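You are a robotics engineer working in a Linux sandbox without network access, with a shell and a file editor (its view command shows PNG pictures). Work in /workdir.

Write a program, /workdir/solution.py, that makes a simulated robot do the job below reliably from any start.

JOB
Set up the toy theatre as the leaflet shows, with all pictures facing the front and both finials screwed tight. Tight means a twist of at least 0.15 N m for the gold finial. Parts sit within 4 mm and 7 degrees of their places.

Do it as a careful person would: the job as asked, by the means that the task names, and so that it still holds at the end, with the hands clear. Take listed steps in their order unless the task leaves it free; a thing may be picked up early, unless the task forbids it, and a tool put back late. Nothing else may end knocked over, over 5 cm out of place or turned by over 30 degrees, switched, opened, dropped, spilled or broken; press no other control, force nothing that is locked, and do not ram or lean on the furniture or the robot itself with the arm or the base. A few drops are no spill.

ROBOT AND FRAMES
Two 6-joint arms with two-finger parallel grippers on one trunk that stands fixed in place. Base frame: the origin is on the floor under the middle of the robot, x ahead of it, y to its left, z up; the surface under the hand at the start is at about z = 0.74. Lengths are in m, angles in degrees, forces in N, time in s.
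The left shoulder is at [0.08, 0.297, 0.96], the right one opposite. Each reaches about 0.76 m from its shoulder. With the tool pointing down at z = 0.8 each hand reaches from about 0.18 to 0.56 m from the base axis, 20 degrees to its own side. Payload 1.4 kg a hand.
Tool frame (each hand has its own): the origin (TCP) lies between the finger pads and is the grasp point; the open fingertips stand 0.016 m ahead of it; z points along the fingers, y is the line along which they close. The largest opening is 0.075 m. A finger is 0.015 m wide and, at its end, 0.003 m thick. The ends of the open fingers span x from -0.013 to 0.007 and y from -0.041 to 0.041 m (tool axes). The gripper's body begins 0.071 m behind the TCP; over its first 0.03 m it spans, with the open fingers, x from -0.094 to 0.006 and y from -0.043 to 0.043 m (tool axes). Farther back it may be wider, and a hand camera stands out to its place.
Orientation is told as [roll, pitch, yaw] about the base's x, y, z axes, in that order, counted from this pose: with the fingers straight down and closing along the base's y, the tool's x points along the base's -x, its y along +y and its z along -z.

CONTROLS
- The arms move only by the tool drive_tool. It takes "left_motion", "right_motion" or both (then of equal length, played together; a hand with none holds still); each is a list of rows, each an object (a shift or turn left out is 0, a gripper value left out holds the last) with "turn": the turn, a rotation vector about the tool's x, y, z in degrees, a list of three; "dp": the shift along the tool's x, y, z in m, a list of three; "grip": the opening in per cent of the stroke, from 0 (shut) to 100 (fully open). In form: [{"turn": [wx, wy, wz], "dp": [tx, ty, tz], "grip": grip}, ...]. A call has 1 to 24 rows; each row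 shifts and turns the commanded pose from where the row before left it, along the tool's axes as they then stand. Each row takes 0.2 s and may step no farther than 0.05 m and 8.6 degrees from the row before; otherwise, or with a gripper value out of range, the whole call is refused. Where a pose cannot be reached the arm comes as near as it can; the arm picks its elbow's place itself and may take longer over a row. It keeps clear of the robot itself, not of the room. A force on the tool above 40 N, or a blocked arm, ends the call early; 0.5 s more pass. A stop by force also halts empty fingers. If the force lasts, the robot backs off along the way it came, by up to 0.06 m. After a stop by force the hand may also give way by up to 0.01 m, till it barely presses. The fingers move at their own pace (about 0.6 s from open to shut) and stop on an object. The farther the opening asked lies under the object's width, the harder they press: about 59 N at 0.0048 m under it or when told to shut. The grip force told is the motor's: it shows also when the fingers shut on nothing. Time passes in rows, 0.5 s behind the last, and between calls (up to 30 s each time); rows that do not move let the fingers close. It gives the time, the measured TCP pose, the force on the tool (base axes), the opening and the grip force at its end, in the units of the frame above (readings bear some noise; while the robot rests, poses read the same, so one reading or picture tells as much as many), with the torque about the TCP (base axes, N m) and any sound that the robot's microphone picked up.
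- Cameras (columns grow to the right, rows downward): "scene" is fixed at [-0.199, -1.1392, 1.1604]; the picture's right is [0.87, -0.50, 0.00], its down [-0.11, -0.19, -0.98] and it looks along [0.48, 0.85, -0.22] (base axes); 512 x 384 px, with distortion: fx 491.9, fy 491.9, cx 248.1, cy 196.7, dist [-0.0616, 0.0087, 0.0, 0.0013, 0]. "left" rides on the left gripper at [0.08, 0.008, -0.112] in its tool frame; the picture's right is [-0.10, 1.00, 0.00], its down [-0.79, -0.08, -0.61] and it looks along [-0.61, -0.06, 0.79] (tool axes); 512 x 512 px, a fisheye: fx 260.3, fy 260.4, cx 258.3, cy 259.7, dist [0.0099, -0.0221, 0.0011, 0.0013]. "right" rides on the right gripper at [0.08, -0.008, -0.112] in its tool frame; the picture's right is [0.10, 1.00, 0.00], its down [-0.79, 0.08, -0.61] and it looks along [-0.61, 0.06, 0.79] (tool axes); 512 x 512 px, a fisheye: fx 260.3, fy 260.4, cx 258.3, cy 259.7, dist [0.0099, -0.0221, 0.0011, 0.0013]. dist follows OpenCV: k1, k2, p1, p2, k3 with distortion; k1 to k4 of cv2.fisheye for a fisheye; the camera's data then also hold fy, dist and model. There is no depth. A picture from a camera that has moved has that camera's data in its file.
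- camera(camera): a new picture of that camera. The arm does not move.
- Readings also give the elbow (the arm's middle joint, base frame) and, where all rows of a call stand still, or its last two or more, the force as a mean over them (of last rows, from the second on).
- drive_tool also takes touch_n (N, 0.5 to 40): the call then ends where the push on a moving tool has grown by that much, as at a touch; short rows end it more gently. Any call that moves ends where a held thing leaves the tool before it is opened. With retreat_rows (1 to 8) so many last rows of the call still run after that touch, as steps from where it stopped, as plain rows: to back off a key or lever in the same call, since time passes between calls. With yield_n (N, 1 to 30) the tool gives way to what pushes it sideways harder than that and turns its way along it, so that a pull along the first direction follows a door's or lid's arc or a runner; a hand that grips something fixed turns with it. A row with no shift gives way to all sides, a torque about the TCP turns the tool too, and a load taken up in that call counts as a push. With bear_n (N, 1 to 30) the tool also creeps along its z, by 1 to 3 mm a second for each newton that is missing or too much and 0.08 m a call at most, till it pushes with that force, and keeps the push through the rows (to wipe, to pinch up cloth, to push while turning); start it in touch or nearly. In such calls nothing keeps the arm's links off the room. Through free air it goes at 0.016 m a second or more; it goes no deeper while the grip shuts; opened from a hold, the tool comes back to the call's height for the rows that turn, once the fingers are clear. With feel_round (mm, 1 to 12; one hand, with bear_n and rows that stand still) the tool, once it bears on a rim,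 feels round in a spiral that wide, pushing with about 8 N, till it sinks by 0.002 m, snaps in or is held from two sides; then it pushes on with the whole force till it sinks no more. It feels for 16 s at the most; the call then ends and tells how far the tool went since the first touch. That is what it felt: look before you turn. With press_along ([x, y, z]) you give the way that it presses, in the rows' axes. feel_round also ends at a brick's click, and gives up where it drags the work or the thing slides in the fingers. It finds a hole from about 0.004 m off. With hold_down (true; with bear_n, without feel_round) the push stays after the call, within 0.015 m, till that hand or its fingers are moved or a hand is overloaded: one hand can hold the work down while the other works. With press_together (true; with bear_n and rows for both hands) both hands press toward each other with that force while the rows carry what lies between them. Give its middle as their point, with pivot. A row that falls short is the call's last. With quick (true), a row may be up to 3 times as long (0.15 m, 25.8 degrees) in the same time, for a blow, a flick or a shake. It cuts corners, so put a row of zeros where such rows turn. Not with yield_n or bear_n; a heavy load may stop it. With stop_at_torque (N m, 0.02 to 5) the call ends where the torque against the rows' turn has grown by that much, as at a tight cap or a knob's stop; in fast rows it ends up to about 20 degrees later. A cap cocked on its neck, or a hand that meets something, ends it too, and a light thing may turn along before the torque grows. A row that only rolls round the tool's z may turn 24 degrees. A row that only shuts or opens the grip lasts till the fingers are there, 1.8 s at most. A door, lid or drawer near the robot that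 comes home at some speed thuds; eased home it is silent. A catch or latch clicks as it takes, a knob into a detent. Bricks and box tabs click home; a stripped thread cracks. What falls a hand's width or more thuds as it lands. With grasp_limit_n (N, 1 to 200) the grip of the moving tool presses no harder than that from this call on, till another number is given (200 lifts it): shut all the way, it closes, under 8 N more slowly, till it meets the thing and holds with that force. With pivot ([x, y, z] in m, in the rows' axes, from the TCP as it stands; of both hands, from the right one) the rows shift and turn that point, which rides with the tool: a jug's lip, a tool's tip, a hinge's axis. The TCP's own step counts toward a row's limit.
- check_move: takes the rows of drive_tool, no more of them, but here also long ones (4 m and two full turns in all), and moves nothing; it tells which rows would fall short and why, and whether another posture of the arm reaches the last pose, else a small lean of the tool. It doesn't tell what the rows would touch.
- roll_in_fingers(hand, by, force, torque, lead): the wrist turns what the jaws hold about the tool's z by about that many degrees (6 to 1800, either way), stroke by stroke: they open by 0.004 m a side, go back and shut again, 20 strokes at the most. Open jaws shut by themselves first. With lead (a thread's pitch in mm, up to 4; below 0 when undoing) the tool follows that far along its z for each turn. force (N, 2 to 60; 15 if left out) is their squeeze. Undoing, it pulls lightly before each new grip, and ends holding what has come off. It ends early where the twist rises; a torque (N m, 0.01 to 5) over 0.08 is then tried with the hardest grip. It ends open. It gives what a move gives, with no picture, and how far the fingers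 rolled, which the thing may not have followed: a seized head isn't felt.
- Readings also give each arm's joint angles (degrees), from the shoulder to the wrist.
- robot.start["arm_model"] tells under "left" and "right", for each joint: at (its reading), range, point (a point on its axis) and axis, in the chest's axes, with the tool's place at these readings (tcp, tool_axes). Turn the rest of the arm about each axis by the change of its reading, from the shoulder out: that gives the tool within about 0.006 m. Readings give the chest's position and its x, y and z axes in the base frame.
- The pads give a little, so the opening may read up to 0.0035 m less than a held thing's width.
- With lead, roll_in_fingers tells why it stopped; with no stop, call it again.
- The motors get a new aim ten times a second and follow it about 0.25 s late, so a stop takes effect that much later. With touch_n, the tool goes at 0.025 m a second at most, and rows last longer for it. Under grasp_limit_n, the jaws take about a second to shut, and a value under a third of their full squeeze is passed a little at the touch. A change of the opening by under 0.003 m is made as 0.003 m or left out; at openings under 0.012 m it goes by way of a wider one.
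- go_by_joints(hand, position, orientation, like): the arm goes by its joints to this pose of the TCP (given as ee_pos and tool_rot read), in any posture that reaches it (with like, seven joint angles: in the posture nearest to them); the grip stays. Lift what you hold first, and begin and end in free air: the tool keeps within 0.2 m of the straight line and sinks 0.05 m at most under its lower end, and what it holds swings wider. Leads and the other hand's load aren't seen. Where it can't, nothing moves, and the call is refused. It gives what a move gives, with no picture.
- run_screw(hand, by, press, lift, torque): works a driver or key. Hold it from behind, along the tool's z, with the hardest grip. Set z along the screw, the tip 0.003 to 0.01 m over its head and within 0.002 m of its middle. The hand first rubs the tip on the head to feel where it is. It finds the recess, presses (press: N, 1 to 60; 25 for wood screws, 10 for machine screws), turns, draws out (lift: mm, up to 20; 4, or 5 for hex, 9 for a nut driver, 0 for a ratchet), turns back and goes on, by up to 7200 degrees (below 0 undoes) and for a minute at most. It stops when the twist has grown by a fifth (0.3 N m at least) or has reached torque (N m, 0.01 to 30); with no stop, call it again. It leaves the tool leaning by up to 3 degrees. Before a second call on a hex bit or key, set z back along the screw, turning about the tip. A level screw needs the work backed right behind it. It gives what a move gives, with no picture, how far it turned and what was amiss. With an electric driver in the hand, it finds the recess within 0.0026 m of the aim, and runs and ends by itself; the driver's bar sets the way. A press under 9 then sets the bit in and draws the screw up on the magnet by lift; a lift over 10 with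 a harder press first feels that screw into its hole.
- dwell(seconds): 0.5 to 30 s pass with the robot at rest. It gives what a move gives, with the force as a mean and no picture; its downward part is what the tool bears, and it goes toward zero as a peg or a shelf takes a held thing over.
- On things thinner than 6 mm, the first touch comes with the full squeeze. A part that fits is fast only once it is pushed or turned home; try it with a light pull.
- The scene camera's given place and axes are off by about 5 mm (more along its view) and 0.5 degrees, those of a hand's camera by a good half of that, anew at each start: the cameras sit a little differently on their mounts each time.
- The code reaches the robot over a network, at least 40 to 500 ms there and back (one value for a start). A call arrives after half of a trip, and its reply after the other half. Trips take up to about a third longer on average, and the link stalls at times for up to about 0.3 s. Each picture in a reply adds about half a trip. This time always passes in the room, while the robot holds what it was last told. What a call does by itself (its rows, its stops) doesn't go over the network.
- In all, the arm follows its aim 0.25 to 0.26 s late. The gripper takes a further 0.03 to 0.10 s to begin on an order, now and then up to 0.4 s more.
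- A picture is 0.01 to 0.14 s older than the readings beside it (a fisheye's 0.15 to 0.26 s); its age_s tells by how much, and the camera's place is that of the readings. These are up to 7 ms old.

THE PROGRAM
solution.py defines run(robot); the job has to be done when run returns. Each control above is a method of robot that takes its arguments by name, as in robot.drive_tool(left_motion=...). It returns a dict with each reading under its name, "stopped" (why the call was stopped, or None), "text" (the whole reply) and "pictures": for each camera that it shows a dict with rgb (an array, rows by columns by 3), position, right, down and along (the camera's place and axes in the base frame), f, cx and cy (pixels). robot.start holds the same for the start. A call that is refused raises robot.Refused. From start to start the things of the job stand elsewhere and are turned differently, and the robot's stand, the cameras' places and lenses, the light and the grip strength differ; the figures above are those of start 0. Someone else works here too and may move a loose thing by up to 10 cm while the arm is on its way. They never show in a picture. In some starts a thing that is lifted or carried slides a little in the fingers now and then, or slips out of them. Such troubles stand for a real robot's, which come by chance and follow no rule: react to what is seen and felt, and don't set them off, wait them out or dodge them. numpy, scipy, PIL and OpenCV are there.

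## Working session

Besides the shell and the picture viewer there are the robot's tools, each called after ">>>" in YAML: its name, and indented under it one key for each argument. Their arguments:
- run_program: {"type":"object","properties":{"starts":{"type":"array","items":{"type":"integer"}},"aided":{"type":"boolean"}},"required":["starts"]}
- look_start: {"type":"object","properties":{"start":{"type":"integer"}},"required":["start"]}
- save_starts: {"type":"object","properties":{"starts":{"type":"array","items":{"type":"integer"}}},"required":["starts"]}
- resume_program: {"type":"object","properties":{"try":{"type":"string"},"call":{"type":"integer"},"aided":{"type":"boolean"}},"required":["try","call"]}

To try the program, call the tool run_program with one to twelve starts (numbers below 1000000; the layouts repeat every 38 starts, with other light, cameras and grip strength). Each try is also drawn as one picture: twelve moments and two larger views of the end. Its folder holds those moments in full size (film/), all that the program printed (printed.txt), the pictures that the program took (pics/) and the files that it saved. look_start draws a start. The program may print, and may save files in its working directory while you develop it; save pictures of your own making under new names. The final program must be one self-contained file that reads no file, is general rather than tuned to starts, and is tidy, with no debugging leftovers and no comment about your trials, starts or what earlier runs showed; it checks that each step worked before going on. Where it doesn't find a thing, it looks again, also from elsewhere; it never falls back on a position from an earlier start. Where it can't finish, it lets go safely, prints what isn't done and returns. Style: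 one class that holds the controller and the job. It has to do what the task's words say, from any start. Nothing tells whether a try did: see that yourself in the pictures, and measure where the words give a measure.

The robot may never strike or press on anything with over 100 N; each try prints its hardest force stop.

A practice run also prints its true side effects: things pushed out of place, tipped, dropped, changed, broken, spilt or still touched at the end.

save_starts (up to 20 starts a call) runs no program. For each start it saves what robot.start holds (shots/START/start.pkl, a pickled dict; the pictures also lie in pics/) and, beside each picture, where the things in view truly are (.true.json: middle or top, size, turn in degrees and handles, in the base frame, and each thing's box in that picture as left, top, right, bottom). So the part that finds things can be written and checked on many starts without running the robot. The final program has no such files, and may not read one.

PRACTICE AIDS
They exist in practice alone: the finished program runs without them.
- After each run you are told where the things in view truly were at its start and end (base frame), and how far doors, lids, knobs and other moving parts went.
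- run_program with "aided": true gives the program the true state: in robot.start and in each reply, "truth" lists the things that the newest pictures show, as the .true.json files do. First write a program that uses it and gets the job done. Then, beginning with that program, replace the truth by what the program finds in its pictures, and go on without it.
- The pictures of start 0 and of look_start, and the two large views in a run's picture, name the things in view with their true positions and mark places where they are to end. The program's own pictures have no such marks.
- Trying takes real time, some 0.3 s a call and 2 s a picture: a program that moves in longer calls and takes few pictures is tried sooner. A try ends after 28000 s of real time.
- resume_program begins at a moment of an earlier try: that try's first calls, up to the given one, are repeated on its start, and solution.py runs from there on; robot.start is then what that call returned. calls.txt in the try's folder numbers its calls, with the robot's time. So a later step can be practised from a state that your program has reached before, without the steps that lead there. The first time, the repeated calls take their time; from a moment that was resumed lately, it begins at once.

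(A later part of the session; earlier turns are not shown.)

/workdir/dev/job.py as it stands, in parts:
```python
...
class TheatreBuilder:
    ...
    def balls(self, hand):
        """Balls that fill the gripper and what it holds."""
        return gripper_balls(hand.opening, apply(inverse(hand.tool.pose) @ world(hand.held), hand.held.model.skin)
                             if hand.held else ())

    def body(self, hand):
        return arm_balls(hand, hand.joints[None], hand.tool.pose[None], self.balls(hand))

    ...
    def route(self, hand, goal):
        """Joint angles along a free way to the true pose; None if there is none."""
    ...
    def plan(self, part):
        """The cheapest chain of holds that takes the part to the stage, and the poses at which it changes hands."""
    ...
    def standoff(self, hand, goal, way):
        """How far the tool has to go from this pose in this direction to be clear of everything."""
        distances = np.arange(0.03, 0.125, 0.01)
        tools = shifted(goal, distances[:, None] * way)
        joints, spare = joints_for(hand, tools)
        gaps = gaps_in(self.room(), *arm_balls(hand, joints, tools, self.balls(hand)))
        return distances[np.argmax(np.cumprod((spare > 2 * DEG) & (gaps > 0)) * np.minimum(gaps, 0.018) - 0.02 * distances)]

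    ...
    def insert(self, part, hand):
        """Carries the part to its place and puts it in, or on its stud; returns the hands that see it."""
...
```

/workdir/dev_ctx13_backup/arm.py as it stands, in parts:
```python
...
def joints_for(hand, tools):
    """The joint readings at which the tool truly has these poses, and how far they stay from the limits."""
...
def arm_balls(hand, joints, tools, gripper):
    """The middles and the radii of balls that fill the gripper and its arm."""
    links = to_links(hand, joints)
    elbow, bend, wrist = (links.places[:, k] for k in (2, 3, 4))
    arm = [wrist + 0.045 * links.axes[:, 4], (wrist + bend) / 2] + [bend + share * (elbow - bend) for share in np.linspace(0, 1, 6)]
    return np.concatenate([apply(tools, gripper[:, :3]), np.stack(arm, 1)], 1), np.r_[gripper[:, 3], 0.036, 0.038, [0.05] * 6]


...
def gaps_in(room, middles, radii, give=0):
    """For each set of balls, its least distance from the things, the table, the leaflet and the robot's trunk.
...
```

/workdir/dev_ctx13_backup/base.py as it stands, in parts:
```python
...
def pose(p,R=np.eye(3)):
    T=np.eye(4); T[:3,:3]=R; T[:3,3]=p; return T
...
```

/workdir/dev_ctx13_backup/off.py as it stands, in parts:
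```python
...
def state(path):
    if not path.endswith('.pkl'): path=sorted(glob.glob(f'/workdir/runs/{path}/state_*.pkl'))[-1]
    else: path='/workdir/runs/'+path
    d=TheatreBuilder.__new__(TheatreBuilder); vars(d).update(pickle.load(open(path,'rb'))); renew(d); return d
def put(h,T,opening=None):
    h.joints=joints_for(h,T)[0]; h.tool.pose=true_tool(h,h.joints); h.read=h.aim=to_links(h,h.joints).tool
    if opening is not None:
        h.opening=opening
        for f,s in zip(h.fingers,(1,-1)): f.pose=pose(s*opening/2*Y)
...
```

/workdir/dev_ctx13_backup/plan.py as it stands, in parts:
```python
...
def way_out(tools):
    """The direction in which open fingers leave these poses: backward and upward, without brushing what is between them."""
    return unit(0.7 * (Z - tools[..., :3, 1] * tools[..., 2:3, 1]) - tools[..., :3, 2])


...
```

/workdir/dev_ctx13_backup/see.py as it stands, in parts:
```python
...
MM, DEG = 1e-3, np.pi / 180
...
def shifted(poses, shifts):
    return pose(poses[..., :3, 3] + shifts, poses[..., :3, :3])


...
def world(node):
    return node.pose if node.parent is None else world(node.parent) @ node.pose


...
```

```bash
cd /workdir && cat dev/arm.py dev/plan.py
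```

```text
from kit import *


# ---------------------------------------------------------------- the arms

UPPER_ARM, FOREARM, FOREARM_BEND, WRIST = 0.264, np.hypot(0.245, 0.06), np.arctan2(0.06, 0.245), 0.074
TOOL_FROM_WRIST = np.array([0.044, 0, 0.1663])
JOINT_RANGES = DEG * np.array([(-140, -88, 2, -88, -88, -118), (140, 118, 175, 88, 88, 118)])
JOINT_LAGS = DEG * np.array([0.12, 0.45, 0.25, 0.3, 0.26, 0.25])  # how far friction keeps each joint behind its aim
JOINT_LEVERS = np.array([0.5, 0.5, 0.45, 0.3, 0.25, 0.15])
# A finger's sections (mm): z, y of its inner and its outer face, x of its slanted edge
FINGER = np.array([(16, 0, 2.5, -5), (5, 0, 4.6, -15), (-6, 0, 6.3, -23), (-20, 0.8, 11, -36), (-34, 2, 17, -60),
                   (-48, 3, 23, -94), (-58, 3, 24, -94)])


def to_joints(hand, tools):
    """The joint angles for tool poses, and how far they stay from the arm's limits (negative: out of reach)."""
    wrist = tools[..., :3, 3] - tools[..., :3, :3] @ TOOL_FROM_WRIST - hand.shoulder
    swing = np.arctan2(wrist[..., 1], wrist[..., 0])
    local = spin(-swing[..., None] * Z) @ tools[..., :3, :3]
    pitch = np.arctan2(local[..., 0, 2], local[..., 2, 2])
    local = spin(-pitch[..., None] * Y) @ local
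    out, up = length(wrist[..., :2]) - 0.02 - WRIST * np.sin(pitch), wrist[..., 2] - WRIST * np.cos(pitch)
    span = np.hypot(out, up)
    bend = np.arccos(np.clip((span ** 2 - UPPER_ARM ** 2 - FOREARM ** 2) / (2 * UPPER_ARM * FOREARM), -1, 1))
    lean = np.arctan2(out, up) - np.arctan2(FOREARM * np.sin(bend), UPPER_ARM + FOREARM * np.cos(bend))
    joints = np.stack([swing, lean, bend + FOREARM_BEND, (pitch - lean - bend - FOREARM_BEND + np.pi) % (2 * np.pi) - np.pi,
                       np.arctan2(local[..., 1, 2], local[..., 2, 2]), np.arctan2(local[..., 0, 1], local[..., 0, 0])], -1)
    spare = np.minimum(joints - JOINT_RANGES[0], JOINT_RANGES[1] - joints).min(-1)
    return joints, np.minimum(spare, 10 * (UPPER_ARM + FOREARM - span))


def to_links(hand, joints):
    """The tool's pose at these joint angles, and each joint's place and axis."""
    axes = np.array([Z, Y, Y, Y, -X, -Z])
    steps = np.array([hand.shoulder, 0.02 * X, UPPER_ARM * Z, (-0.06, 0, 0.245), WRIST * Z, 0 * Z])
    link, places, directions = np.eye(4), [], []
    for k in range(6):
        link = link @ pose(steps[k], spin(joints[..., k, None] * axes[k]))
        places.append(link[..., :3, 3])
        directions.append(link[..., :3, :3] @ axes[k])
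    return Thing(tool=link @ pose(TOOL_FROM_WRIST), places=np.stack(places, -2), axes=np.stack(directions, -2))


def error_effects(hand, joints):
    """How each unknown of the arm's calibration shifts and turns the tool, in the tool's axes."""
    links = to_links(hand, joints)
    tip, axes = links.tool[..., None, :3, 3], links.tool[..., :3, :3]
    masses = np.concatenate([links.places[..., 2:5, :], apply(links.tool, [(-0.04, 0, -0.1)]).reshape(tip.shape)], -2)
    levers = np.cross(masses[..., None, :, :] - links.places[..., :, None, :], -Z)
    beyond = np.array([(1, 1, 1, 1), (1, 1, 1, 1), (0, 1, 1, 1), (0, 0, 1, 1), (0, 0, 0, 1), (0, 0, 0, 1)])
    loads = np.einsum('...jmk,...jk,jm->...j', levers, links.axes, beyond * (1, 0.7, 0.3, 0.7)) / (1, 0.8, 0.4, 0.1, 0.05, 0.02)
    each = np.concatenate([np.cross(links.axes, tip - links.places) @ axes, links.axes @ axes], -1)
    stand = np.concatenate([np.concatenate([axes, 0 * axes], -1),
                            np.concatenate([np.cross(np.eye(3), tip - (0.45, 0, 0.75)) @ axes, axes], -1)], -2)
    effects = [each * factor[..., None] for factor in (joints ** 0, joints ** 0, loads, np.tanh(8 * loads))]
    return np.swapaxes(np.concatenate(effects + [stand, 0 * each + np.eye(6)], -2), -1, -2)


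# The unknowns: each joint's passing play, offset, sag and play under load; the arm's stand; the tool's mount
ERROR_SIZES = np.r_[np.outer([0.35, 0.8, 0.5, 0.4], [1, 0.6, 0.6, 1, 1.3, 1.5]).ravel() * DEG, np.diag(spread((10, 10, 4), (0.3, 0.3, 1.2))),
                    np.diag(spread(1.5, 1.7))]


def true_tool(hand, joints):
    return nudge(to_links(hand, joints).tool, error_effects(hand, joints) @ hand.errors)


def joints_for(hand, tools):
    """The joint readings at which the tool truly has these poses, and how far they stay from the limits."""
    joints, spare = to_joints(hand, tools)
    for _ in range(2):
        errors = error_effects(hand, joints) @ hand.errors
        joints, spare = to_joints(hand, tools @ inverse(nudge(np.eye(4), errors)))
    return joints, spare


def lags_of(hand):
    """How far the joints stand behind their aims, as far as their friction accounts for it."""
    return np.clip(to_joints(hand, hand.aim)[0] - hand.joints, -JOINT_LAGS, JOINT_LAGS)


def tool_doubt(hand):
    """The uncertainty of the tool's true pose, as a matrix root."""
    effects = error_effects(hand, hand.joints)
    return np.linalg.cholesky(effects @ hand.doubts @ effects.T)


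def learn_errors(hand, root, values, covariance):
    """Kalman step: a picture moved the tool by root @ values and left this share of its uncertainty."""
    gain = hand.doubts @ np.linalg.solve(root, error_effects(hand, hand.joints)).T
    hand.errors = hand.errors + gain @ values
    hand.doubts = hand.doubts - gain @ (np.eye(6) - covariance) @ gain.T


def forget_play(hand, travel):
    """The joints' play changes as they move."""
    kept = np.r_[np.full(6, 0.95 * np.exp(-travel / 0.5)), np.full(len(ERROR_SIZES) - 6, 0.9998)]
    hand.errors = hand.errors * kept
    hand.doubts = hand.doubts * np.outer(kept, kept) + np.diag((1 - kept ** 2) * ERROR_SIZES ** 2)


def finger_model(side):
    rings = [np.array([(6, inner, z), (6, outer, z), (back, outer, z), (back, inner, z)]) * (1, side, 1)
             for z, inner, outer, back in FINGER]
    return shape(*[loft(first, second, 'hand', exact=second[0, 2] > -50) for first, second in zip(rings, rings[1:])])


def palm_model():
    return shape(box((-94, 7), (-45, 45), (-80, -56), 'hand', exact=False),
                 box((68, 92), (-18, 18), (-140, -122), 'hand', exact=False),
                 loft(ring(30, -80, (-44, 0), 8), ring(34, -270, (-44, 0), 8), 'hand', exact=False))


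def make_hand(name, start):
    side = 1 if name == 'left' else -1
    tool = frame(name + ' hand', None, np.eye(4), palm_model())
    hand = Thing(name=name, side=side, shoulder=np.add(start['chest position'], (0.06, 0.3 * side, 0)), tool=tool,
                 fingers=[frame(f'{name} finger {k}', tool, np.eye(4), finger_model(k)) for k in (1, -1)],
                 errors=0 * ERROR_SIZES, doubts=np.diag(ERROR_SIZES ** 2), joints=None, held=None)
    take_readings(hand, start)
    hand.aim = hand.read
    hand.eye = frame(name + ' camera', tool, inverse(hand.read) @ camera_pose(start['pictures'][name]))
    return hand


def camera_pose(picture):
    return pose(picture['position'], Rotation.from_matrix(np.c_[picture['right'], picture['down'], picture['along']]).as_matrix())


def take_readings(hand, reply):
    axes = Rotation.from_euler('xyz', reply[hand.name + '_tool_rot'], degrees=True).as_matrix() @ TOOL_DOWN
    hand.read, hand.opening = pose(reply[hand.name + '_ee_pos'], axes), reply[hand.name + '_width']
    hand.squeeze, hand.twist = reply[hand.name + '_grip_force'], reply[hand.name + '_ft_torque'][2]
    joints = to_joints(hand, hand.read)[0]
    if hand.joints is not None and length(joints - hand.joints) > 0.2 * DEG:
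        forget_play(hand, length(joints - hand.joints))
    hand.joints, hand.tool.pose = joints, true_tool(hand, joints)
    for finger, side in zip(hand.fingers, (1, -1)):
        finger.pose = pose(side * hand.opening / 2 * Y)


# ---------------------------------------------------------------- room to move

def finger_balls():
    """Balls (x, y, z, radius) that fill a finger."""
    balls, z = [], 13.8
    while z > -56:
        outer, back = (np.interp(-z, -FINGER[:, 0], FINGER[:, column]) for column in (2, 3))
        radius = max(2.2, 0.55 * outer)
        ends = 6 - 0.8 * radius, back + 0.8 * radius
        balls += [(x, outer / 2, z, radius) for x in np.linspace(*ends, int((ends[0] - ends[1]) / (1.7 * radius)) + 2)]
        z -= 1.7 * radius
    return np.array(balls) * MM


FINGER_BALLS = finger_balls()
PALM_BALLS = MM * np.array([(x, y, -70, 14) for x in np.linspace(-83, -4, 5) for y in np.linspace(-34, 34, 5)]
                           + [(-44, 0, z, 32) for z in (-105, -135, -165, -195)] + [(-84, 0, -93, 19)]
                           + [(x, 0, -114, 9) for x in (0, 20, 40, 58)] + [(80, y, -112, 18) for y in (-10, 10)])


def gripper_balls(opening, load=()):
    """Balls that fill the gripper and the points that it carries, in the tool's axes."""
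    finger = FINGER_BALLS + (0, opening / 2, 0, 0)
    load = np.reshape(load, (-1, 3))
    load = load[thin_out(load, 7 * MM)]
    return np.r_[finger, finger * (1, -1, 1, 1), PALM_BALLS, np.c_[load, np.full(len(load), 1 * MM)]]


def arm_balls(hand, joints, tools, gripper):
    """The middles and the radii of balls that fill the gripper and its arm."""
    links = to_links(hand, joints)
    elbow, bend, wrist = (links.places[:, k] for k in (2, 3, 4))
    arm = [wrist + 0.045 * links.axes[:, 4], (wrist + bend) / 2] + [bend + share * (elbow - bend) for share in np.linspace(0, 1, 6)]
    return np.concatenate([apply(tools, gripper[:, :3]), np.stack(arm, 1)], 1), np.r_[gripper[:, 3], 0.036, 0.038, [0.05] * 6]


def gaps_between(middles, radii, other):
    """For each set of balls, its least distance from another arm's balls."""
    others, sizes = other[0][0], other[1]
    gaps = np.full(len(middles), 1.0)
    for k in np.flatnonzero(cKDTree(others).query(middles, distance_upper_bound=0.16)[0].min(1) < 1):
        gaps[k] = (cdist(middles[k], others) - radii[:, None] - sizes).min()
    return gaps


def gaps_in(room, middles, radii, give=0):
    """For each set of balls, its least distance from the things, the table, the leaflet and the robot's trunk.

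    The fingertips may come nearer to the table by 'give'. The bulky parts keep higher beside the board,
    where other things may lie."""
    on_board = over_board(apply(inverse(room.board), middles), -2 * MM)
    x, y, z = np.moveaxis(apply(inverse(room.table @ room.leaflet.pose), middles), -1, 0)
    leaflet = np.maximum.reduce([0.42 * z - 0.9 * x - 2 * MM, np.abs(y) - room.leaflet.half_width, z - 0.275])
    x, y, z = np.moveaxis(apply(inverse(room.table), middles), -1, 0)
    floor = np.where(on_board, -0.018, -0.024 + 0.045 * (np.abs(y) > 0.41) * (radii > 0.0135))
    trunk = np.maximum(middles[..., 0] - 0.12, middles[..., 2] - 0.93)
    gaps = np.minimum.reduce([z - floor + give * (radii < 4 * MM), leaflet, trunk]) - radii
    for some in (radii <= 0.015, radii > 0.015):
        near = room.things.query(middles[:, some], distance_upper_bound=radii[some].max() + 0.025)[0]
        gaps[:, some] = np.minimum(gaps[:, some], near - radii[some])
    return gaps.min(1, initial=0.025)


def straight_way(first, second):
    return np.linspace(first, second, int(length((second - first) * JOINT_LEVERS) / 0.01) + 3)


def grow(tree, target, free):
    """Adds a way to the tree that goes on from its nearest point toward the target; says whether it gets there."""
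    apart = [length((way - target) * JOINT_LEVERS) for way in tree]
    k = np.argmin([each.min() for each in apart])
    start = tree[k][:apart[k].argmin() + 1]
    joints = straight_way(start[-1], target)[1:]
    for first in range(0, len(joints), 8):
        clear = free(joints[first:first + 8])
        if not clear.all():
            tree.append(np.r_[start, joints[:max(first + clear.argmin() - 1, 0)]])
            return False
    tree.append(np.r_[start, joints])
    return True


def connect(ends, stops, free, chance):
    """A free way between two sets of joint angles, or None.

    Trees grow from both toward the stops till they meet; then the corners of the way are cut."""
    trees = [[ends[:1]], [ends[1:]]]
    for k, stop in enumerate((ends[0], *stops)):
        grow(trees[k % 2], stop, free)
        if grow(trees[1 - k % 2], trees[k % 2][-1][-1], free):
            break
    else:
        return None
    way = np.r_[trees[0][-1], trees[1][-1][-2::-1]]
    for _ in range(80 if k else 0):
        first, second = np.sort(chance.integers(len(way), size=2))
        cut = straight_way(way[first], way[second])
        if len(cut) < second - first and free(cut[1::4]).all() and free(cut).all():
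            way = np.r_[way[:first], cut, way[second + 1:]]
    return way
from find import *


# ---------------------------------------------------------------- grips

PAD = MM * np.array([(-3, 14.5), (4, 14.5), (-7, 8), (3, 8), (-12, 1), (2, 1), (-14, -6), (0, -6)])  # tool x, z
EDGE_HOLDS = {  # where a cutout that lies flat has parallel edges: closing axis, width, middle (y, z)
    'flower bank': [(2, 29, (0, 14.5)), (2, 26, (-55, 23))], 'creature': [(1, 43, (0, 26)), (1, 51, (0, 5))],
    'pine tree': [(1, 12, (0, 22)), (1, 45, (0, 29))], 'oak tree': [(1, 15, (0, 40)), (1, 68, (0, 78))],
    'tower': [(1, 28, (0, 45)), (1, 28, (0, 80))], 'mountain': [(2, 41, (56, 30)), (2, 61, (8, 30))], 'night sky': [],
}


def holds_of(part):
    """Where the part can be held (mm): closing axis, width, middles, how far past these the fingertips may go,
    an extra cost for a less sure hold, and whether the part is round there, about its z."""
    def hold(axis, width, middles, depths, cost=0, round_=False):
        return axis, width, np.array(middles), depths, cost, round_

    def line(x, y, *zs):
        return [(x, y, z) for z in zs]

    if part.kind == 'cutout':
        face = part.model.skin[part.model.skin[:, 0] < -1.9 * MM] * (0, 1, 1)
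        face = face[np.argsort(-cKDTree(face).query_ball_point(face, 8 * MM, return_length=True), kind='stable')]
        return [hold(0, 4, face[thin_out(face, 0.006 + part.model.radius / 8)] / MM, [9])] + [
            hold(axis, width, [(0, *middle)], [1.5]) for axis, width, middle in EDGE_HOLDS[part.name]]
    if part.kind == 'post':
        inward, heights, depths = -np.sign(part.place[1, 3]), (24, 50, 80, 110, 130), (2.5, 5.5, 11)
        column = [hold(0, 16, line(0, 0, *heights), depths), hold(1, 16, line(2, 0, *heights), [2.5])]
        ends = [hold(axis, 9.6, line(0, 0, 3.5), [3], 1) for axis in (0, 1)] + [hold(0, 6, line(0, 0, 156.5), [4], 1, True)]
        return column + ends + [hold(1, width, line(0, (width - 16) / 2 * inward, z), depths, 3.5)
                                for width, z in ((27.5, 26), (23, 58), (40.6, 133))]
    if part.kind == 'arch':
        ys = (-75, -45, -20, 0, 20, 45, 75)
        return [hold(0, 24, [(-2, y, 4) for y in ys], [4, 9]), hold(0, 4, [(-12, y, 21 - abs(y) / 5) for y in ys[2:5]], [7]),
                hold(2, 8, [(3, y, 4) for y in ys], [8])]
    return [hold(0, 24, line(0, 0, 8), [2.5], 0, True)]


def make_grips(part):
    """All poses of the tool, in the part's axes, in which it can hold the part, with their widths, costs and middles,
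    and whether the part would roll into line between the fingers there."""
    tree, found = cKDTree(part.model.skin), []
    angles = np.arange(0, 360, 15)[:, None] * DEG
    for axis, width, middles, depths, cost, round_ in holds_of(part):
        axes = spin(angles * np.eye(3)[axis]) @ np.roll(np.eye(3), axis - 1, 0)
        axes = np.concatenate([axes, axes * (-1, -1, 1)])
        if round_:
            axes = axes[axes[:, 2, 2] < (-0.45 if part.kind == 'finial' else 0.3)]
            axes = (spin(angles[:12 if part.kind == 'finial' else 24] * Z)[:, None] @ axes).reshape(-1, 3, 3)
        middles = np.repeat(middles, len(axes), 0).reshape(-1, len(axes), 3) * MM
        tools = np.concatenate([pose(middles + (depth - 16) * MM * axes[:, :, 2], axes).reshape(-1, 4, 4) for depth in depths])
        middles = np.tile(middles.reshape(-1, 3), (len(depths), 1))
        pads = [np.insert(PAD, 1, side * width * MM / 2, 1) for side in (1, -1)]
        touch = np.sort([(tree.query(apply(tools, pad), distance_upper_bound=2.3 * MM)[0] < 1).mean(1) for pad in pads], 0)
        touch = 0.6 * touch[0] + 0.4 * touch[1]
        some = np.flatnonzero(touch > (0.45 if width == 4 else 0))
        balls = gripper_balls((width + 5) * MM)
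        some = some[(tree.query(apply(tools[some], balls[:, :3]), distance_upper_bound=0.04)[0] > balls[:, 3]
                     + np.where(balls[:, 2] < -0.055, 5 * MM, 0)).all(1)]
        strain = (length((tools[some, :3, 3] - part.model.middle) * (1, 1, 0.3)) / 0.075) ** 2 * max(1, len(part.model.skin) / 3200)
        found.append((tools[some], np.full(len(some), width * MM), cost + 1.5 * (1 - touch[some]) ** 2 + strain,
                      middles[some], np.full(len(some), not round_ and cost < 2)))
    return Thing(**dict(zip(('poses', 'widths', 'costs', 'middles', 'rolls'), map(np.concatenate, zip(*found)))))


def handle_grips(hand):
    """The poses of the tool, in the board's axes, in which it can hold the handle on its side."""
    tilts = np.tile((0, -15, -30), 3)[:, None] * DEG
    axes = spin(tilts * Y) @ TOOL_DOWN
    middles = np.repeat([(x, HANDLE_Y * hand.side, -0.008) for x in (-0.07, -0.03, 0.01)], 3, 0)
    return Thing(poses=pose(middles - 0.013 * axes[:, :, 2], axes), widths=np.full(9, 0.0105), costs=-tilts[:, 0])


def shortlist(hand, grips, costs, most):
    """The cheapest of the hand's grips that differ from each other, as holds."""
    order = np.argsort(costs)[:np.isfinite(costs).sum()]
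    tools = grips.poses[order]
    order = order[thin_out(np.c_[tools[:, :3, 3] / 0.04, 1.5 * tools[:, :3, 2], tools[:, :3, 1]], 1)]
    return [Thing(hand=hand, index=k, pose=grips.poses[k], width=grips.widths[k]) for k in order[:most]]


def way_out(tools):
    """The direction in which open fingers leave these poses: backward and upward, without brushing what is between them."""
    return unit(0.7 * (Z - tools[..., :3, 1] * tools[..., 2:3, 1]) - tools[..., :3, 2])


def grip_costs(hand, part, grips, place, room, slack, skew=np.eye(4)):
    """What each grip costs with the part at this place, with the fingers opened by the slack on either side.

    The cost is infinite where the arm can't reach the grip, leave it and lift it, or has no room to."""
    tools = place @ skew @ grips.poses
    costs = np.full(len(tools), np.inf)
    near = np.flatnonzero((to_joints(hand, tools)[1] > -8 * DEG) & (tools[:, 2, 2] < 0.3))
    itself, margin = cKDTree(apply(place, part.model.skin)), min(2.5 * MM, slack - 2 * MM)
    for width in np.unique(grips.widths[near]):
        some = near[grips.widths[near] == width]
        out = way_out(tools[some])
        stops = np.array([shifted(tools[some], shift) for shift in (0, 0.016 * out, 0.04 * out, 0.025 * Z)])
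        joints, spare = joints_for(hand, stops)
        spare, gaps, parting = spare.min(0), np.full(len(some), 1.0), np.zeros(len(some))
        gripper = gripper_balls(min(width + 2 * slack, 0.075))
        for k in range(len(stops)):
            free = np.flatnonzero((spare > 2 * DEG) & (gaps > margin))
            middles, radii = arm_balls(hand, joints[k, free], stops[k, free], gripper)
            gaps[free] = np.minimum(gaps[free], gaps_in(room, middles, radii, 4 * MM))
            if k < 3:
                parting[free] = (itself.query(middles, distance_upper_bound=0.06)[0] - radii).min(1)
                gaps[free] *= parting[free] > 0.5 * MM
        costs[some] = np.where((spare > 2 * DEG) & (gaps > margin), grips.costs[some] + 2.5 * np.exp(-spare / (6 * DEG))
                               + 3 * np.exp(-np.maximum(gaps, 0) / (4 * MM)) + 0.6 * (parting < 0.01), np.inf)
    return costs


def holds_agree(first, second, model):
    """Whether each gripper, opened, can come straight to its hold on the model while the other has its own."""
    for still, moving in ((first, second), (second, first)):
        shut, opened = gripper_balls(still.width), gripper_balls(min(moving.width + 0.02, 0.075))
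        middles = apply(moving.pose @ pose(-np.arange(0, 0.05, 0.015)[:, None] * Z), opened[:, :3])
        if gaps_between(middles, opened[:, 3], (apply(still.pose, shut[:, :3])[None], shut[:, 3])).min() < 0.01:
            return False
        if (cKDTree(model.skin).query(middles[1:], distance_upper_bound=0.04)[0] < opened[:, 3]).any():
            return False
    return True
```

```bash
cd /workdir && cp -r dev dev_ctx14_backup && cat dev/harness.py dev/off.py tmp/ed.py build.py && grep -c "out of reach" runs/04[01]*/log.txt
```

```text
# development only: logs, overlays and checkpoints round the builder
import pickle as _pk, time as _time, os as _os, traceback as _tb
np.set_printoptions(precision=1, suppress=True, linewidth=200)
_K = np.r_[[1e3] * 3, [1 / DEG] * 3]
_log = None
def say(*a):
    global _log
    _log = _log or open('log.txt', 'w'); print(*a, file=_log, flush=True)
def _overlay(view, nodes, wanted):
    im = cv2.resize(np.clip(255 * (view.rgb.clip(0) / 255) ** 0.85, 0, 255).astype(np.uint8), None, fx=2, fy=2, interpolation=cv2.INTER_CUBIC)
    m = outlines(view, nodes, wanted)
    if len(m.owner):
        st, me = find_steps(m, 3); f = ((abs(st) < 1.2) & (me > 0.15)).any(1)
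        for p, g in zip(m.pixels, f):
            c = ((p + 0.5) * 2 - 0.5) * 16; cv2.circle(im, (int(c[0]), int(c[1])), 12, (0, 255, 0) if g else (255, 0, 255), -1, cv2.LINE_AA, 4)
    return im[..., ::-1]
class Spy:
    def __init__(s, robot): s.r = robot; s.start = robot.start; s.Refused = getattr(robot, 'Refused', Exception); s.n = 0; s.t = 0; s.calls = []; s.last = {}
    def __getattr__(s, name):
        def f(**kw):
            r = getattr(s.r, name)(**kw); s.n += 1; s.t = r.get('time', s.t)
            if name != 'camera': s.last = r
            s.calls.append((s.n, name, kw, {k: v for k, v in r.items() if k not in ('pictures', 'text')}))
            extra = [l for l in r['text'].split('\n') if l and not l.startswith(('left_', 'right_', 'chest', 'time', 'left joints', 'right joints'))] if name != 'camera' else []
            if r['stopped'] or extra: say(f'   #{s.n} {name} !', r['stopped'], extra)
            return r
        return f
class Dev(TheatreBuilder):
    depth = 0; QUIET = ('other', 'nodes', 'call', 'room', 'balls', 'body', 'view_of', 'snap', 'keep', 'drive', 'route', 'align', 'look', 'misses', 'goal_costs', 'source_costs', 'meeting', 'watch', 'glance', 'above', 'glide', 'doubt', 'standoff', 'withdraw', 'close_in', 'let_go', 'target', 'stroke', 'scattered', 'swung', 'pulled', 'shut_idle', 'squeeze', 'engaged', 'seated', 'free_spots', 'handle_hold', 'next_part', 'build', 'reach', 'outlook', 'holder', 'crossing', 'guesses', 'upsets', 'finished', 'refit', 'touch', 'board_in', 'slant', 'leans', 'settle', 'regrip', 'prepare', 'assemble', 'misplaced')
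    def __init__(s, robot):
        super().__init__(Spy(robot)); s.lessons = []; _os.makedirs('ov', exist_ok=True)
    def align(s, views, loose=(), *a, **kw):
        before = [v.hand.tool.pose for v in views] + [s.stage.pose] + [n.pose for n, _ in loose]; t = _time.time()
        r = super().align(views, loose, *a, **kw)
        after = [v.hand.tool.pose for v in views] + [s.stage.pose] + [n.pose for n, _ in loose]
        say('  ' * s.depth + f'#{s.robot.n} align', 'ok' if r.good else 'BAD', f'{_time.time()-t:.1f}s', [(c, round(float(x), 2)) for c, x in r.by_view], {k: (r.count[k], round(x, 2)) for k, x in r.share.items() if k != 'board'},
            *[f'{n}{twist_to(x, y) * _K}' for n, x, y in zip([v.hand.name[0] for v in views] + ['st'] + ['pt'] * 9, before, after) if n != 'st' or np.abs(twist_to(x, y) * _K).max() > 0.25])
        for k, v in enumerate(views):
            n = s.robot.n - len(views) + 1 + k
            cv2.imwrite(f'ov/{n:03d}_{v.hand.name}.jpg', _overlay(v, s.nodes(), [x for x in s.nodes() if x is not s.table]))
            root = np.eye(6)
            s.lessons.append(dict(n=n, hand=v.hand.name, good=r.good, joints=v.hand.joints, read=v.hand.read, tool=v.hand.tool.pose, before=before[k], eye=v.hand.eye.pose, opening=v.hand.opening, held=v.hand.held and v.hand.held.name,
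                                  poses={x.name: world(x) for x in s.nodes() + v.blinds}, by_view=r.by_view[k]))
        return r
    def confirm(s, part, before, hands, r):
        ok = super().confirm(part, before, hands, r); m = s.misses(part) * 1e3
        seen, col = agreement(r.views, s.nodes(), part)
        say('  ' * s.depth + f'      {part.name[:3]} {"" if ok else "NOT "}seen {seen:.2f} col {col.mean():.2f} sh {r.share[part.name]:.2f}', *(('miss', m.ravel(), 'tilt', spin_of((inverse(s.target(part)) @ world(part))[:3, :3]) / DEG) if np.abs(m).max() < 45 else ()))
        return ok
    def glide(s, hand, aim, step, **kw):
        d = (aim - hand.aim)[:3, 3]; r0 = hand.read; r = super().glide(hand, aim, step, **kw)
        if _tb.extract_stack()[-2].name != 'move': say('  ' * s.depth + f'#{s.robot.n} glide', d * 1e3, 'went', (hand.read - r0)[:3, 3] * 1e3, 'lead', (hand.aim - hand.read)[:3, 3] * 1e3, 'F', s.reading(hand))
        return r
    def reading(s, h): return np.array(s.robot.last.get(h.name + '_wrist_force', (0, 0, 0)))
    def persist(s, action, *part):
        s.checkpoint(part[0].name if part else 'step'); return TheatreBuilder.persist(s, action, *part)
    def recover(s, part):
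        s.checkpoint('RECOVER'); return TheatreBuilder.recover(s, part)
    def sweep(s, hand, tools, **kw):
        r = super().sweep(hand, tools, **kw)
        say('  ' * s.depth + f'#{s.robot.n} sweep {len(tools)}', r, 'J6', round(hand.joints[5] / DEG), 'Tz', hand.twist, 'F', s.reading(hand), 'err', (hand.tool.pose - tools[-1])[:3, 3] * 1e3); return r
    def plan(s, part):
        t = _time.time(); c, holds = super().plan(part)
        say('  ' * s.depth + f'#{s.robot.n} plan {part.name} {c:.1f}', *[f'{h.hand.name[0]}{h.width*1e3:.0f}' for h in holds], f'{_time.time()-t:.0f}s'); return c, holds
    def locate(s, parts, views):
        t = _time.time(); _pk.dump((parts, views, s.nodes()), open(f'views_{s.robot.n:03d}.pkl', 'wb')); r = super().locate(parts, views)
        say('  ' * s.depth + f'#{s.robot.n} locate {len(views)} views {_time.time()-t:.0f}s', *[f'{p.name} ' + ('MISSING' if p in r else str(apply(inverse(s.table.pose) @ world(p), p.model.middle) * 1e3)) for p in parts]); return r
    def find_leaflet(s, views):
        super().find_leaflet(views); say('  ' * s.depth + 'leaflet', s.leaflet.pose[:2, 3] * 1e3, spin_of(s.leaflet.pose[:3, :3])[2:] / DEG, round(s.leaflet.evidence))
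    def checkpoint(s, tag):
        _pk.dump({k: v for k, v in vars(s).items() if k not in ('robot', 'lessons', 'setbacks')}, open(f'state_{s.robot.n:03d}.pkl', 'wb')); say(f'== checkpoint {s.robot.n} {tag} t={s.robot.t}')
def _short(x):
    if isinstance(x, Thing): return getattr(x, 'name', 'thing')
    if isinstance(x, np.ndarray): return str(x[:3, 3] * 1e3) if x.shape == (4, 4) else str(x) if x.size < 7 else 'array'
    if isinstance(x, (list, tuple)): return '[' + ','.join(_short(y) for y in x[:4]) + ']'
    return f'{x:.4g}' if isinstance(x, float) else str(x)
def _wrap(name):
    def f(s, *a, **kw):
        t = _time.time(); big = name not in ('move', 'set_opening', 'travel')
        if big: say('  ' * s.depth + f'#{s.robot.n} > {name}', *map(_short, a))
        s.depth += 1
        try: r = getattr(TheatreBuilder, name)(s, *a, **kw)
        except RuntimeError as e:
            if not hasattr(e, 'told'): e.told = say(f'#{s.robot.n} !! {name}:', e)
            raise
        finally: s.depth -= 1
        more = ''
        if not big: h = a[0]; more = f'F{s.reading(h)} w{h.opening*1e3:.1f}' + (f' err{np.r_[(h.tool.pose[:3,3]-a[1][:3,3])*1e3, spin_of(h.tool.pose[:3,:3]@a[1][:3,:3].T)/DEG]}' if name != 'set_opening' else '')
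        say('  ' * s.depth + f'#{s.robot.n} < {name}', *(() if big else map(_short, a)), '->', _short(r), f'{_time.time()-t:.1f}s', more); return r
    return f
for _n, _f in list(vars(TheatreBuilder).items()):
    if callable(_f) and not _n.startswith('_') and _n not in Dev.QUIET and _n not in vars(Dev): setattr(Dev, _n, _wrap(_n))
def run(robot):
    t = _time.time()
    if 'RESUME' in globals():
        d = Dev.__new__(Dev); d.robot = Spy(robot); d.lessons = []; _os.makedirs('ov', exist_ok=True); restore(d, '/workdir/runs/' + RESUME); Dev.prepare = lambda s: all(p.done for p in s.parts) and s.inspect()
    else: d = Dev(robot)
    try: dev_main(d)
    except Exception: say(_tb.format_exc()); print(_tb.format_exc().strip().split('\n')[-1])
    finally:
        _pk.dump((d.lessons, d.robot.calls), open('record.pkl', 'wb')); d.checkpoint('end'); print(f'real {_time.time()-t:.0f}s')
def restore(d, path):
    vars(d).update(_pk.load(open(path, 'rb'))); d.setbacks = (RuntimeError, d.robot.Refused); d.depth = 0; d.robot.n = int(path.split('_')[-1][:-4]); renew(d)
def renew(d):
    fresh = make_parts(); d.P = {p.name: p for p in d.parts}; d.parts = [d.P[f.name] for f in fresh]
    for f, p in zip(fresh, d.parts):
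        for k, v in vars(f).items():
            if k not in ('parent', 'pose', 'done') or not hasattr(p, k): setattr(p, k, [d.P[x.name] for x in v] if k == 'bearers' else v)
        p.grips = make_grips(p)
    if not hasattr(d, 'leaflet'): d.leaflet = Thing(pose=pose((0.165, -0.05, -0.024)), half_width=0.34, evidence=60)
    if d.table.parent is not None:
        d.table.parent, d.table.pose = None, d.board.pose
        for p in d.parts: p.done = p.parent is d.stage
        for h in d.hands: h.squeeze = h.twist = 0
import sys,pickle,glob,time; sys.path.insert(0,'/workdir/dev')
from job import *
import job
np.set_printoptions(precision=1,suppress=True,linewidth=200)
def state(path):
    if not path.endswith('.pkl'): path=sorted(glob.glob(f'/workdir/runs/{path}/state_*.pkl'))[-1]
    else: path='/workdir/runs/'+path
    d=TheatreBuilder.__new__(TheatreBuilder); vars(d).update(pickle.load(open(path,'rb'))); renew(d); return d
def put(h,T,opening=None):
    h.joints=joints_for(h,T)[0]; h.tool.pose=true_tool(h,h.joints); h.read=h.aim=to_links(h,h.joints).tool
    if opening is not None:
        h.opening=opening
        for f,s in zip(h.fingers,(1,-1)): f.pose=pose(s*opening/2*Y)
def hold(d,p,H):
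    p.parent,p.pose=H.hand.tool,inverse(H.pose); H.hand.held=p; H.hand.width=H.width; put(H.hand,H.hand.tool.pose,H.width)
def fake_travel(d):
    def travel(h,g):
        ok=d.route(h,g) is not None
        if ok: put(h,g)
        else: print('   no route')
        return ok
    d.travel=travel
def renew(d):
    fresh = make_parts(); d.P = {p.name: p for p in d.parts}; d.parts = [d.P[f.name] for f in fresh]
    for f, p in zip(fresh, d.parts):
        for k, v in vars(f).items():
            if k not in ('parent', 'pose', 'done') or not hasattr(p, k): setattr(p, k, [d.P[x.name] for x in v] if k == 'bearers' else v)
        p.grips = make_grips(p)
    if not hasattr(d, 'leaflet'): d.leaflet = Thing(pose=pose((0.165, -0.05, -0.024)), half_width=0.34, evidence=60)
    if d.table.parent is not None:
        d.table.parent, d.table.pose = None, d.board.pose
        for p in d.parts: p.done = p.parent is d.stage
        for h in d.hands: h.squeeze = h.twist = 0
def sub(path, old, new, n=1):
    path='/workdir/dev/'+path+'.py' if '.' not in path else path
    s=open(path).read(); assert s.count(old)==n,(path,old,s.count(old)); open(path,'w').write(s.replace(old,new))
def between(path, a, b, new):
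    path='/workdir/dev/'+path+'.py'; s=open(path).read(); i=s.index(a); j=s.index(b,i); open(path,'w').write(s[:i]+new+s[j:])
import sys,re
def body(n): return re.sub(r'^from (see|kit|arm|find|plan|job) import \*\n+','',open(f'/workdir/dev/{n}.py').read(),flags=re.M).strip('\n')
import os
src='\n\n\n'.join(body(n) for n in('see','kit','arm','find','plan','job') if os.path.exists(f'/workdir/dev/{n}.py'))+'\n'
if len(sys.argv)>1:
    main=open(sys.argv[1]).read() if sys.argv[1].endswith('.py') else (f'RESUME={sys.argv[1]!r}\n' if '/' in sys.argv[1] else '')+'def dev_main(d): d.build()\n'
    src+='\n\n'+open('/workdir/dev/harness.py').read()+main
open('/workdir/solution.py','w').write(src); compile(src,'solution.py','exec')
runs/040_start125/log.txt:0
runs/040_start126/log.txt:0
runs/040_start165/log.txt:0
runs/040_start166/log.txt:0
runs/040_start168/log.txt:0
runs/040_start170/log.txt:0
runs/040_start172/log.txt:0
runs/040_start173/log.txt:0
runs/040_start174/log.txt:0
runs/040_start176/log.txt:1
runs/040_start177/log.txt:0
runs/040_start178/log.txt:0
runs/041_start193/log.txt:0
runs/041_start197/log.txt:0
runs/041_start198/log.txt:0
runs/041_start199/log.txt:0
runs/041_start202/log.txt:0
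runs/041_start217/log.txt:0
runs/041_start219/log.txt:0
runs/041_start220/log.txt:0
runs/041_start221/log.txt:0
runs/041_start222/log.txt:2
runs/041_start224/log.txt:1
runs/041_start225/log.txt:0
```

```bash
cd /workdir && grep -h "out of reach" runs/04[012]*/log.txt | cut -c1-420 | head -30; cat tmp/x10.py; cat tmp/y3.py
```

```text
   #734 drive_tool ! None ['left hand out of reach, approached as far as the arm can: row 4 (row 4: joint 4 at its end (1 is at the shoulder); short by 0.004 m and 0.0 degrees)']
   #308 drive_tool ! None ["left hand out of reach, approached as far as the arm can: row 7 (row 7: the arm would meet the robot's body; short by 0.01 m and 2.0 degrees)"]
   #310 drive_tool ! None ["left hand out of reach, approached as far as the arm can: row 1 (row 1: the arm would meet the robot's body; short by 0.006 m and 0.0 degrees)"]
   #341 drive_tool ! None ["left hand out of reach, approached as far as the arm can: row 6 (row 6: the arm would meet the robot's body; short by 0.006 m and 0.0 degrees)"]
import sys; sys.path.insert(0,'/workdir/dev')
from off import *
import __main__; __main__.Thing=Thing
d=state(sys.argv[1]); p=d.P[sys.argv[3]]
views=pickle.load(open('/workdir/runs/'+sys.argv[2],'rb'))[1]; d.find_leaflet(views); print(d.leaflet.pose[:3,3]*1e3,d.leaflet.evidence)
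for h in d.hands:
    c,a=d.source_costs(h,p,p.grips)
    for w in np.unique(p.grips.widths):
        s=np.flatnonzero((p.grips.widths==w)&np.isfinite(c))
        if len(s): k=s[c[s].argmin()]; print(f'{h.name[0]}{round(w*1e3)} n{len(s)} c{c[k]:.1f} s{a[k][0]*1e3:.1f}')
c,H=d.plan(p); print('plan',c,[(h.hand.name,h.width) for h in H]); print('outlook',d.outlook(p),d.misplaced(p))
t=time.time(); c,G,spot=d.shelf(p); print('shelf %.1f'%c,G and (G.hand.name,G.width,G.slack),f'{time.time()-t:.0f}s',flush=True)
import pickle,numpy as np
B,OK,r=pickle.load(open('tmp/body.pkl','rb')); Bm=np.array([b[0] for b in B]); J=np.array([b[2] for b in B])
def gap(m,a,b,R,top):
    t=np.maximum(m[...,0]-a,m[...,2]-b)
    s=np.maximum(np.hypot(m[...,0]-0.07,np.abs(m[...,1])-0.3)-R,m[...,2]-top)
    s[...,-4:]=1
    return (np.minimum(t,s)-r).min(-1)
for a in (0.12,0.135,0.145,0.155,0.165):
  for b in (0.93,0.96,0.98):
    for R,top in ((0,0),(0.1,1.05)):
        g=gap(Bm,a,b,R,top); o=gap(OK,a,b,R,top); print(a,b,R,'missed',(g>0.003).sum(),(g>0.015).sum(),'of',len(g),'rejected',(o<0.003).sum(),'of',len(o))
```

```bash
cd /workdir && cat tmp/y1.py; grep -n '#10[0-9] ' runs/041_start225/log.txt | cut -c1-230; cat tmp/f.sh
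```

```text
import re,glob,sys
rows=[]
for f in sorted(glob.glob('runs/03[4-9]*/log.txt')+glob.glob('runs/04*/log.txt')):
    L=open(f).read().split('\n'); name=None
    for i,l in enumerate(L):
        m=re.search(r'> take (.*) thing',l)
        if m: name=m.group(1)
        if '< take' in l and '< move' in L[i+1]:
            e=[float(x) for x in re.search(r'err\[(.*?)\]',L[i+1]).group(1).split()]; F=[float(x) for x in re.search(r'F\[(.*?)\]',L[i+1]).group(1).split()]
            rows.append((e[2],f[5:-8],name,F,e[:3]))
rows.sort(); print(len(rows))
for r in rows[:14]: print(r)
import numpy as np; print(np.percentile([r[0] for r in rows],[1,5,50,95,99]))
195:    #100 < move right [442.5 108.1 825.9] -> None 1.3s F[0.6 0.4 0.6] w18.0 err[-0.4  0.4 -2.9 -0.   0.2  0.1]
196:    #101 align ok 0.1s [(822, 0.81)] {'stage': (98, 1.0), 'pine tree': (97, 0.74)} r[ 1.7 -0.5  0.7 -0.   0.1  0. ] pt[-0.3  0.   0.1 -0.   0.1  0.3]
198:    #102 < move right [442.5 108.4 826.1] -> None 1.1s F[-1.4 -0.8 -0.4] w18.0 err[-0.5 -0.2 -0.8  0.1  0.1 -0.3]
199:    #103 < set_opening right 0 -> None 2.3s F[ 0.1 -0.2  0.2] w3.4
200:  #103 < take -> None 18.8s 
201:  #104 < move right [443.4 108.1 855.3] -> None 7.5s F[ -5.1  -3.9 -10.2] w3.4 err[  0.3   0.  -25.7  -1.    0.7   0. ]
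202:  #104 > insert pine tree right
203:    #105 < travel right [ 468.1 -164.3  873.1] -> True 28.4s F[ 2.8 -0.1  0.3] w3.4 err[ 1.   2.1  0.3 -0.2 -0.  -0.2]
204:    #106 align BAD 0.4s [(1015, 0.14)] {'stage': (584, 0.07), 'pine tree': (89, 0.54)} r[0. 0. 0. 0. 0. 0.] pt[0. 0. 0. 0. 0. 0.]
205:    #107 align BAD 0.2s [(1011, 0.33)] {'stage': (586, 0.23), 'pine tree': (61, 0.44)} r[0. 0. 0. 0. 0. 0.] pt[0. 0. 0. 0. 0. 0.]
206:    #108 align BAD 0.2s [(1025, 0.34)] {'stage': (589, 0.24), 'pine tree': (64, 0.45)} r[0. 0. 0. 0. 0. 0.] pt[0. 0. 0. 0. 0. 0.]
207:    #109 align BAD 0.3s [(1041, 0.37)] {'stage': (612, 0.29), 'pine tree': (62, 0.45)} r[0. 0. 0. 0. 0. 0.] pt[0. 0. 0. 0. 0. 0.]
#!/bin/bash
sed -n "$2,$3p" /workdir/runs/$1/log.txt | sed 's/-> None //; s/  */ /g; s/\[ /[/g' | cut -c1-${W:-240}
```

```bash
cd /workdir && grep -n '!!\|== checkpoint' runs/041_start217/log.txt | cut -c1-200; grep -n '#1[89][0-9] ' runs/041_start217/log.txt | cut -c1-230 | tail -40
```

```text
35:== checkpoint 11 step t=28.2
39:== checkpoint 11 flower bank t=28.2
88:== checkpoint 40 creature t=99.2
140:== checkpoint 72 pine tree t=141.3
193:== checkpoint 103 oak tree t=184.2
242:== checkpoint 132 tower t=226.0
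294:== checkpoint 162 mountain t=270.4
346:== checkpoint 192 night sky t=317.7
357:#194 !! take: the left hand finds no free way
358:== checkpoint 194 RECOVER t=328.3
406:#209 !! take: the left hand finds no free way
407:== checkpoint 209 RECOVER t=395.4
455:#224 !! take: the left hand finds no free way
456:== checkpoint 224 RECOVER t=462.1
504:#239 !! take: the left hand finds no free way
505:== checkpoint 239 RECOVER t=532.8
553:#254 !! take: the left hand finds no free way
565:== checkpoint 257 end t=622.3
328:      #181 align ok 0.3s [(735, 0.96), (969, 0.89)] {'stage': (771, 0.99), 'mountain': (304, 0.88)} l[ 0.2  0.5  0.1 -0.1 -0.  -0. ] r[-0. -0. -0. -0. -0. -0.] pt[ 0.1 -0.  -0.1  0.  -0.   0.1]
330:      #182 < move left [511.5   2.  834.6] 0.002 -> None 4.5s F[ 0.1 -1.4  0.9] w3.3 err[ 0.6  1.4 -1.7  0.1  0.1  0.1]
331:      #184 align ok 0.6s [(727, 0.97), (948, 0.87)] {'stage': (767, 0.97), 'mountain': (293, 0.89)} l[-1.4 -0.8  0.5  0.1 -0.   0.2] r[-0.1  0.1  0.1 -0.1 -0.  -0. ] pt[ 0.2  0.2 -0.   0.1 -0.2  0. ]
333:      #184 > press_home mountain left [left,right]
334:        #185 < move left [511.5   2.1 824.1] 0.002 -> None 6.9s F[ 2.  -0.9  5.1] w3.3 err[ 0.7 -0.2  3.7 -0.1  0.  -0.1]
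335:        #187 align ok 0.5s [(697, 0.97), (951, 0.88)] {'stage': (761, 0.99), 'mountain': (270, 0.89)} l[-0.1 -0.1 -0.1 -0.  -0.   0. ] r[ 0.1 -0.2 -0.2  0.   0.   0. ] pt[-0.2 -0.3 -0.  -0.1  0.1 -0. ]
337:      #187 < press_home -> True 9.2s 
338:    #187 < peck -> None 22.3s 
339:  #187 < insert -> [left,right] 49.6s 
340:  #188 < move left [511.7   2.1 828.2] 0.002 -> None 6.1s F[ 0.1  0.5 -1. ] w3.3 err[-0.3 -0.6  0.3 -0.4 -0.  -0. ]
341:  #189 < set_opening left 0.013 -> None 2.1s F[-2.   1.1 -0.5] w13.2
342:  #190 < move left [511.5  13.8 866.7] -> None 4.0s F[ 2.1 -0.4  0.9] w13.2 err[ 0.4 -0.5  0.5 -0.1  0.1  0. ]
343:  #192 align ok 0.3s [(740, 0.94), (985, 0.86)] {'stage': (748, 0.99), 'mountain': (273, 0.8)} l[ 0.2 -0.6  1.1  0.1  0.  -0. ] r[ 0.2 -0.2 -0.1  0.1  0.   0. ] pt[ 0.1  0.2 -0.2 -0.1  0.3  0. ]
345:#192 < install -> None 90.2s 
347:#192 > install night sky
348:  #192 plan night sky 3.2 l4 2s
349:  #192 > take night sky thing
350:    #193 < set_opening left 0.018 -> None 1.7s F[ 1.  -0.3  1.2] w18.3
351:    #193 < travel left [555.6 242.7 881.3] -> False 3.9s F[ 1.  -0.3  1.2] w18.3 err[ -44.5 -229.9  -14.4   14.9   -0.1    0.3]
352:    #193 > park right
353:      #194 < travel right [ 270. -360.  970.] -> True 4.3s F[ 0.6 -0.6  0.2] w0.0 err[-0.5  2.9 -2.1  0.3  0.4  1. ]
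354:    #194 < park -> True 4.3s 
355:    #194 < travel left [555.6 242.7 881.3] -> False 11.3s F[ 1.5 -1.1  0.4] w18.3 err[ -44.4 -229.8  -14.2   14.8   -0.2    0.4]
356:    #194 < travel left [555.6 242.7 881.3] -> False 7.3s F[ 1.5 -1.1  0.4] w18.3 err[ -44.4 -229.8  -14.2   14.8   -0.2    0.4]
357:#194 !! take: the left hand finds no free way
359:#195 < move left [511.1  22.  895.7] -> None 4.9s F[-1.6  0.4 -1.5] w18.3 err[ 1.  -0.8  2.1 -0.2 -0.2  0.1]
360:#196 < move right [ 269.8 -357.3  998. ] -> None 1.1s F[-0.3  0.1 -1.5] w0.0 err[-0.9  0.1 -0.4  0.1  0.1 -0.3]
361:#196 > search [night sky,left post,right post,arch] [[0.6 0.2 0.8]]
362:  #196 > scan [-21.01,199] [140,360] []
363:    #197 < set_opening left 0 -> None 0.8s F[ 1.  -1.3  0.5] w0.0
364:    #197 > aim left array 0.3 1.134 []
365:      #198 < travel left [568.1 223.4 941.3] -> True 1.5s F[-1.8 -0.2 -0.7] w0.0 err[-0.2 -1.3 -2.7 -0.2  0.5 -0. ]
366:    #198 < aim -> True 1.7s 
367:    #199 align ok 0.3s [(1148, 0.84)] {'stage': (292, 0.99)} l[-0.7 -1.   0.6  0.4 -0.4 -0.1]
368:  #199 < scan -> [thing] 3.5s 
369:  #199 > scan [-190,60] [-420,-160] [thing]
370:    #199 > aim right array 0.3 1.134 [[0.5 0.3 1. ]]
```

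```bash
cd /workdir && cat > tmp/z1.py <<'E'
import sys; sys.path.insert(0,'/workdir/dev')
from off import *
import __main__; __main__.Thing=Thing
d=state('041_start217/state_192.pkl'); p=d.P['night sky']
c,H=d.plan(p); h=H[0]; hand=h.hand; print(c,hand.name,h.slack)
put(hand,hand.tool.pose,h.width+2*h.slack)
goal=world(p)@h.skew@h.pose; w=way_out(goal); s=d.standoff(hand,goal,w); print('goal',goal[:3,3]*1e3,'z',goal[:3,2],'way',w,'standoff',s)
room=d.room(); 
for dist in np.arange(0,0.13,0.01):
    T=shifted(goal,dist*w)[None]; j,sp=joints_for(hand,T); m,r=arm_balls(hand,j,T,d.balls(hand))
    g=[gaps_in(room,m[:,[k,-1]],r[[k,-1]]*(1,0)+(0,0.016))[0] if r[k]<=0.015 else gaps_in(room,m[:,[k,0]],r[[k,0]]*(1,0)+(0,0.001))[0] for k in range(len(r))]
    k=np.argmin(g); print(f'{dist:.2f} spare {sp[0]/DEG:.1f} gap {gaps_in(room,m,r)[0]*1e3:.1f} ball {k}/{len(r)}',m[0,k]*1e3, j[0]/DEG)
print('start',hand.joints/DEG, gaps_in(room,*d.body(hand)), 'leaflet',(d.table.pose@d.leaflet.pose)[:3,3]*1e3,d.leaflet.half_width)
for i in range(3):
    t=time.time(); print(d.route(hand,shifted(goal,s*w)) is not None, time.time()-t)
E
python tmp/z1.py
```

```text
3.1967780100881655 left 0.007
goal [555.6 229.2 854.5] z [-0.  -0.7 -0.7] way [0.  0.4 0.9] standoff 0.03
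0.00 spare 17.7 gap 6.1 ball 88/142 [538.2 252.4 879.7] [  2.3  56.3  53.7  69.2 -46.6 -93.2]
0.01 spare 16.0 gap 6.3 ball 51/142 [545.1 222.5 855.2] [  2.9  56.3  51.7  71.8 -46.6 -94. ]
0.02 spare 13.6 gap 6.3 ball 2/142 [566.  226.9 864.1] [  3.4  56.4  49.4  74.4 -46.6 -94.7]
0.03 spare 10.7 gap 6.3 ball 49/142 [545.1 236.  868.6] [  3.9  56.7  46.9  77.3 -46.6 -95.4]
0.04 spare 7.8 gap 6.3 ball 52/142 [545.1 233.8 884.2] [  4.4  57.2  44.   80.2 -46.5 -96.2]
0.05 spare 4.6 gap 6.6 ball 49/142 [545.2 245.  886.4] [  5.   57.9  40.7  83.4 -46.5 -96.9]
0.06 spare 1.1 gap 12.0 ball 49/142 [545.2 249.5 895.4] [  5.5  58.9  36.7  86.9 -46.4 -97.7]
0.07 spare -2.9 gap 19.8 ball 49/142 [545.2 253.9 904.3] [  6.   60.4  31.7  90.9 -46.4 -98.4]
0.08 spare -8.2 gap 25.0 ball 0/142 [566.2 258.3 913.2] [  6.5  63.2  24.2  96.2 -46.3 -99.1]
0.09 spare -14.9 gap 25.0 ball 0/142 [566.2 262.8 922.2] [  7.1  67.4  13.8 102.9 -46.3 -99.9]
0.10 spare -16.3 gap 25.0 ball 0/142 [566.2 267.3 931.1] [   7.6   66.6   13.8  104.3  -46.2 -100.6]
0.11 spare -17.6 gap 25.0 ball 0/142 [566.3 271.8 940. ] [   8.1   65.8   13.8  105.6  -46.2 -101.3]
0.12 spare -19.0 gap 25.0 ball 0/142 [566.3 276.3 949. ] [   8.6   65.    13.8  107.   -46.1 -102. ]
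start [-28.   54.3  51.2  55.7 -27.7 -58.2] [0.] leaflet [667.7 -61.6 740. ] 0.22
False 4.996142148971558
False 4.661109209060669
False 4.66363000869751
```

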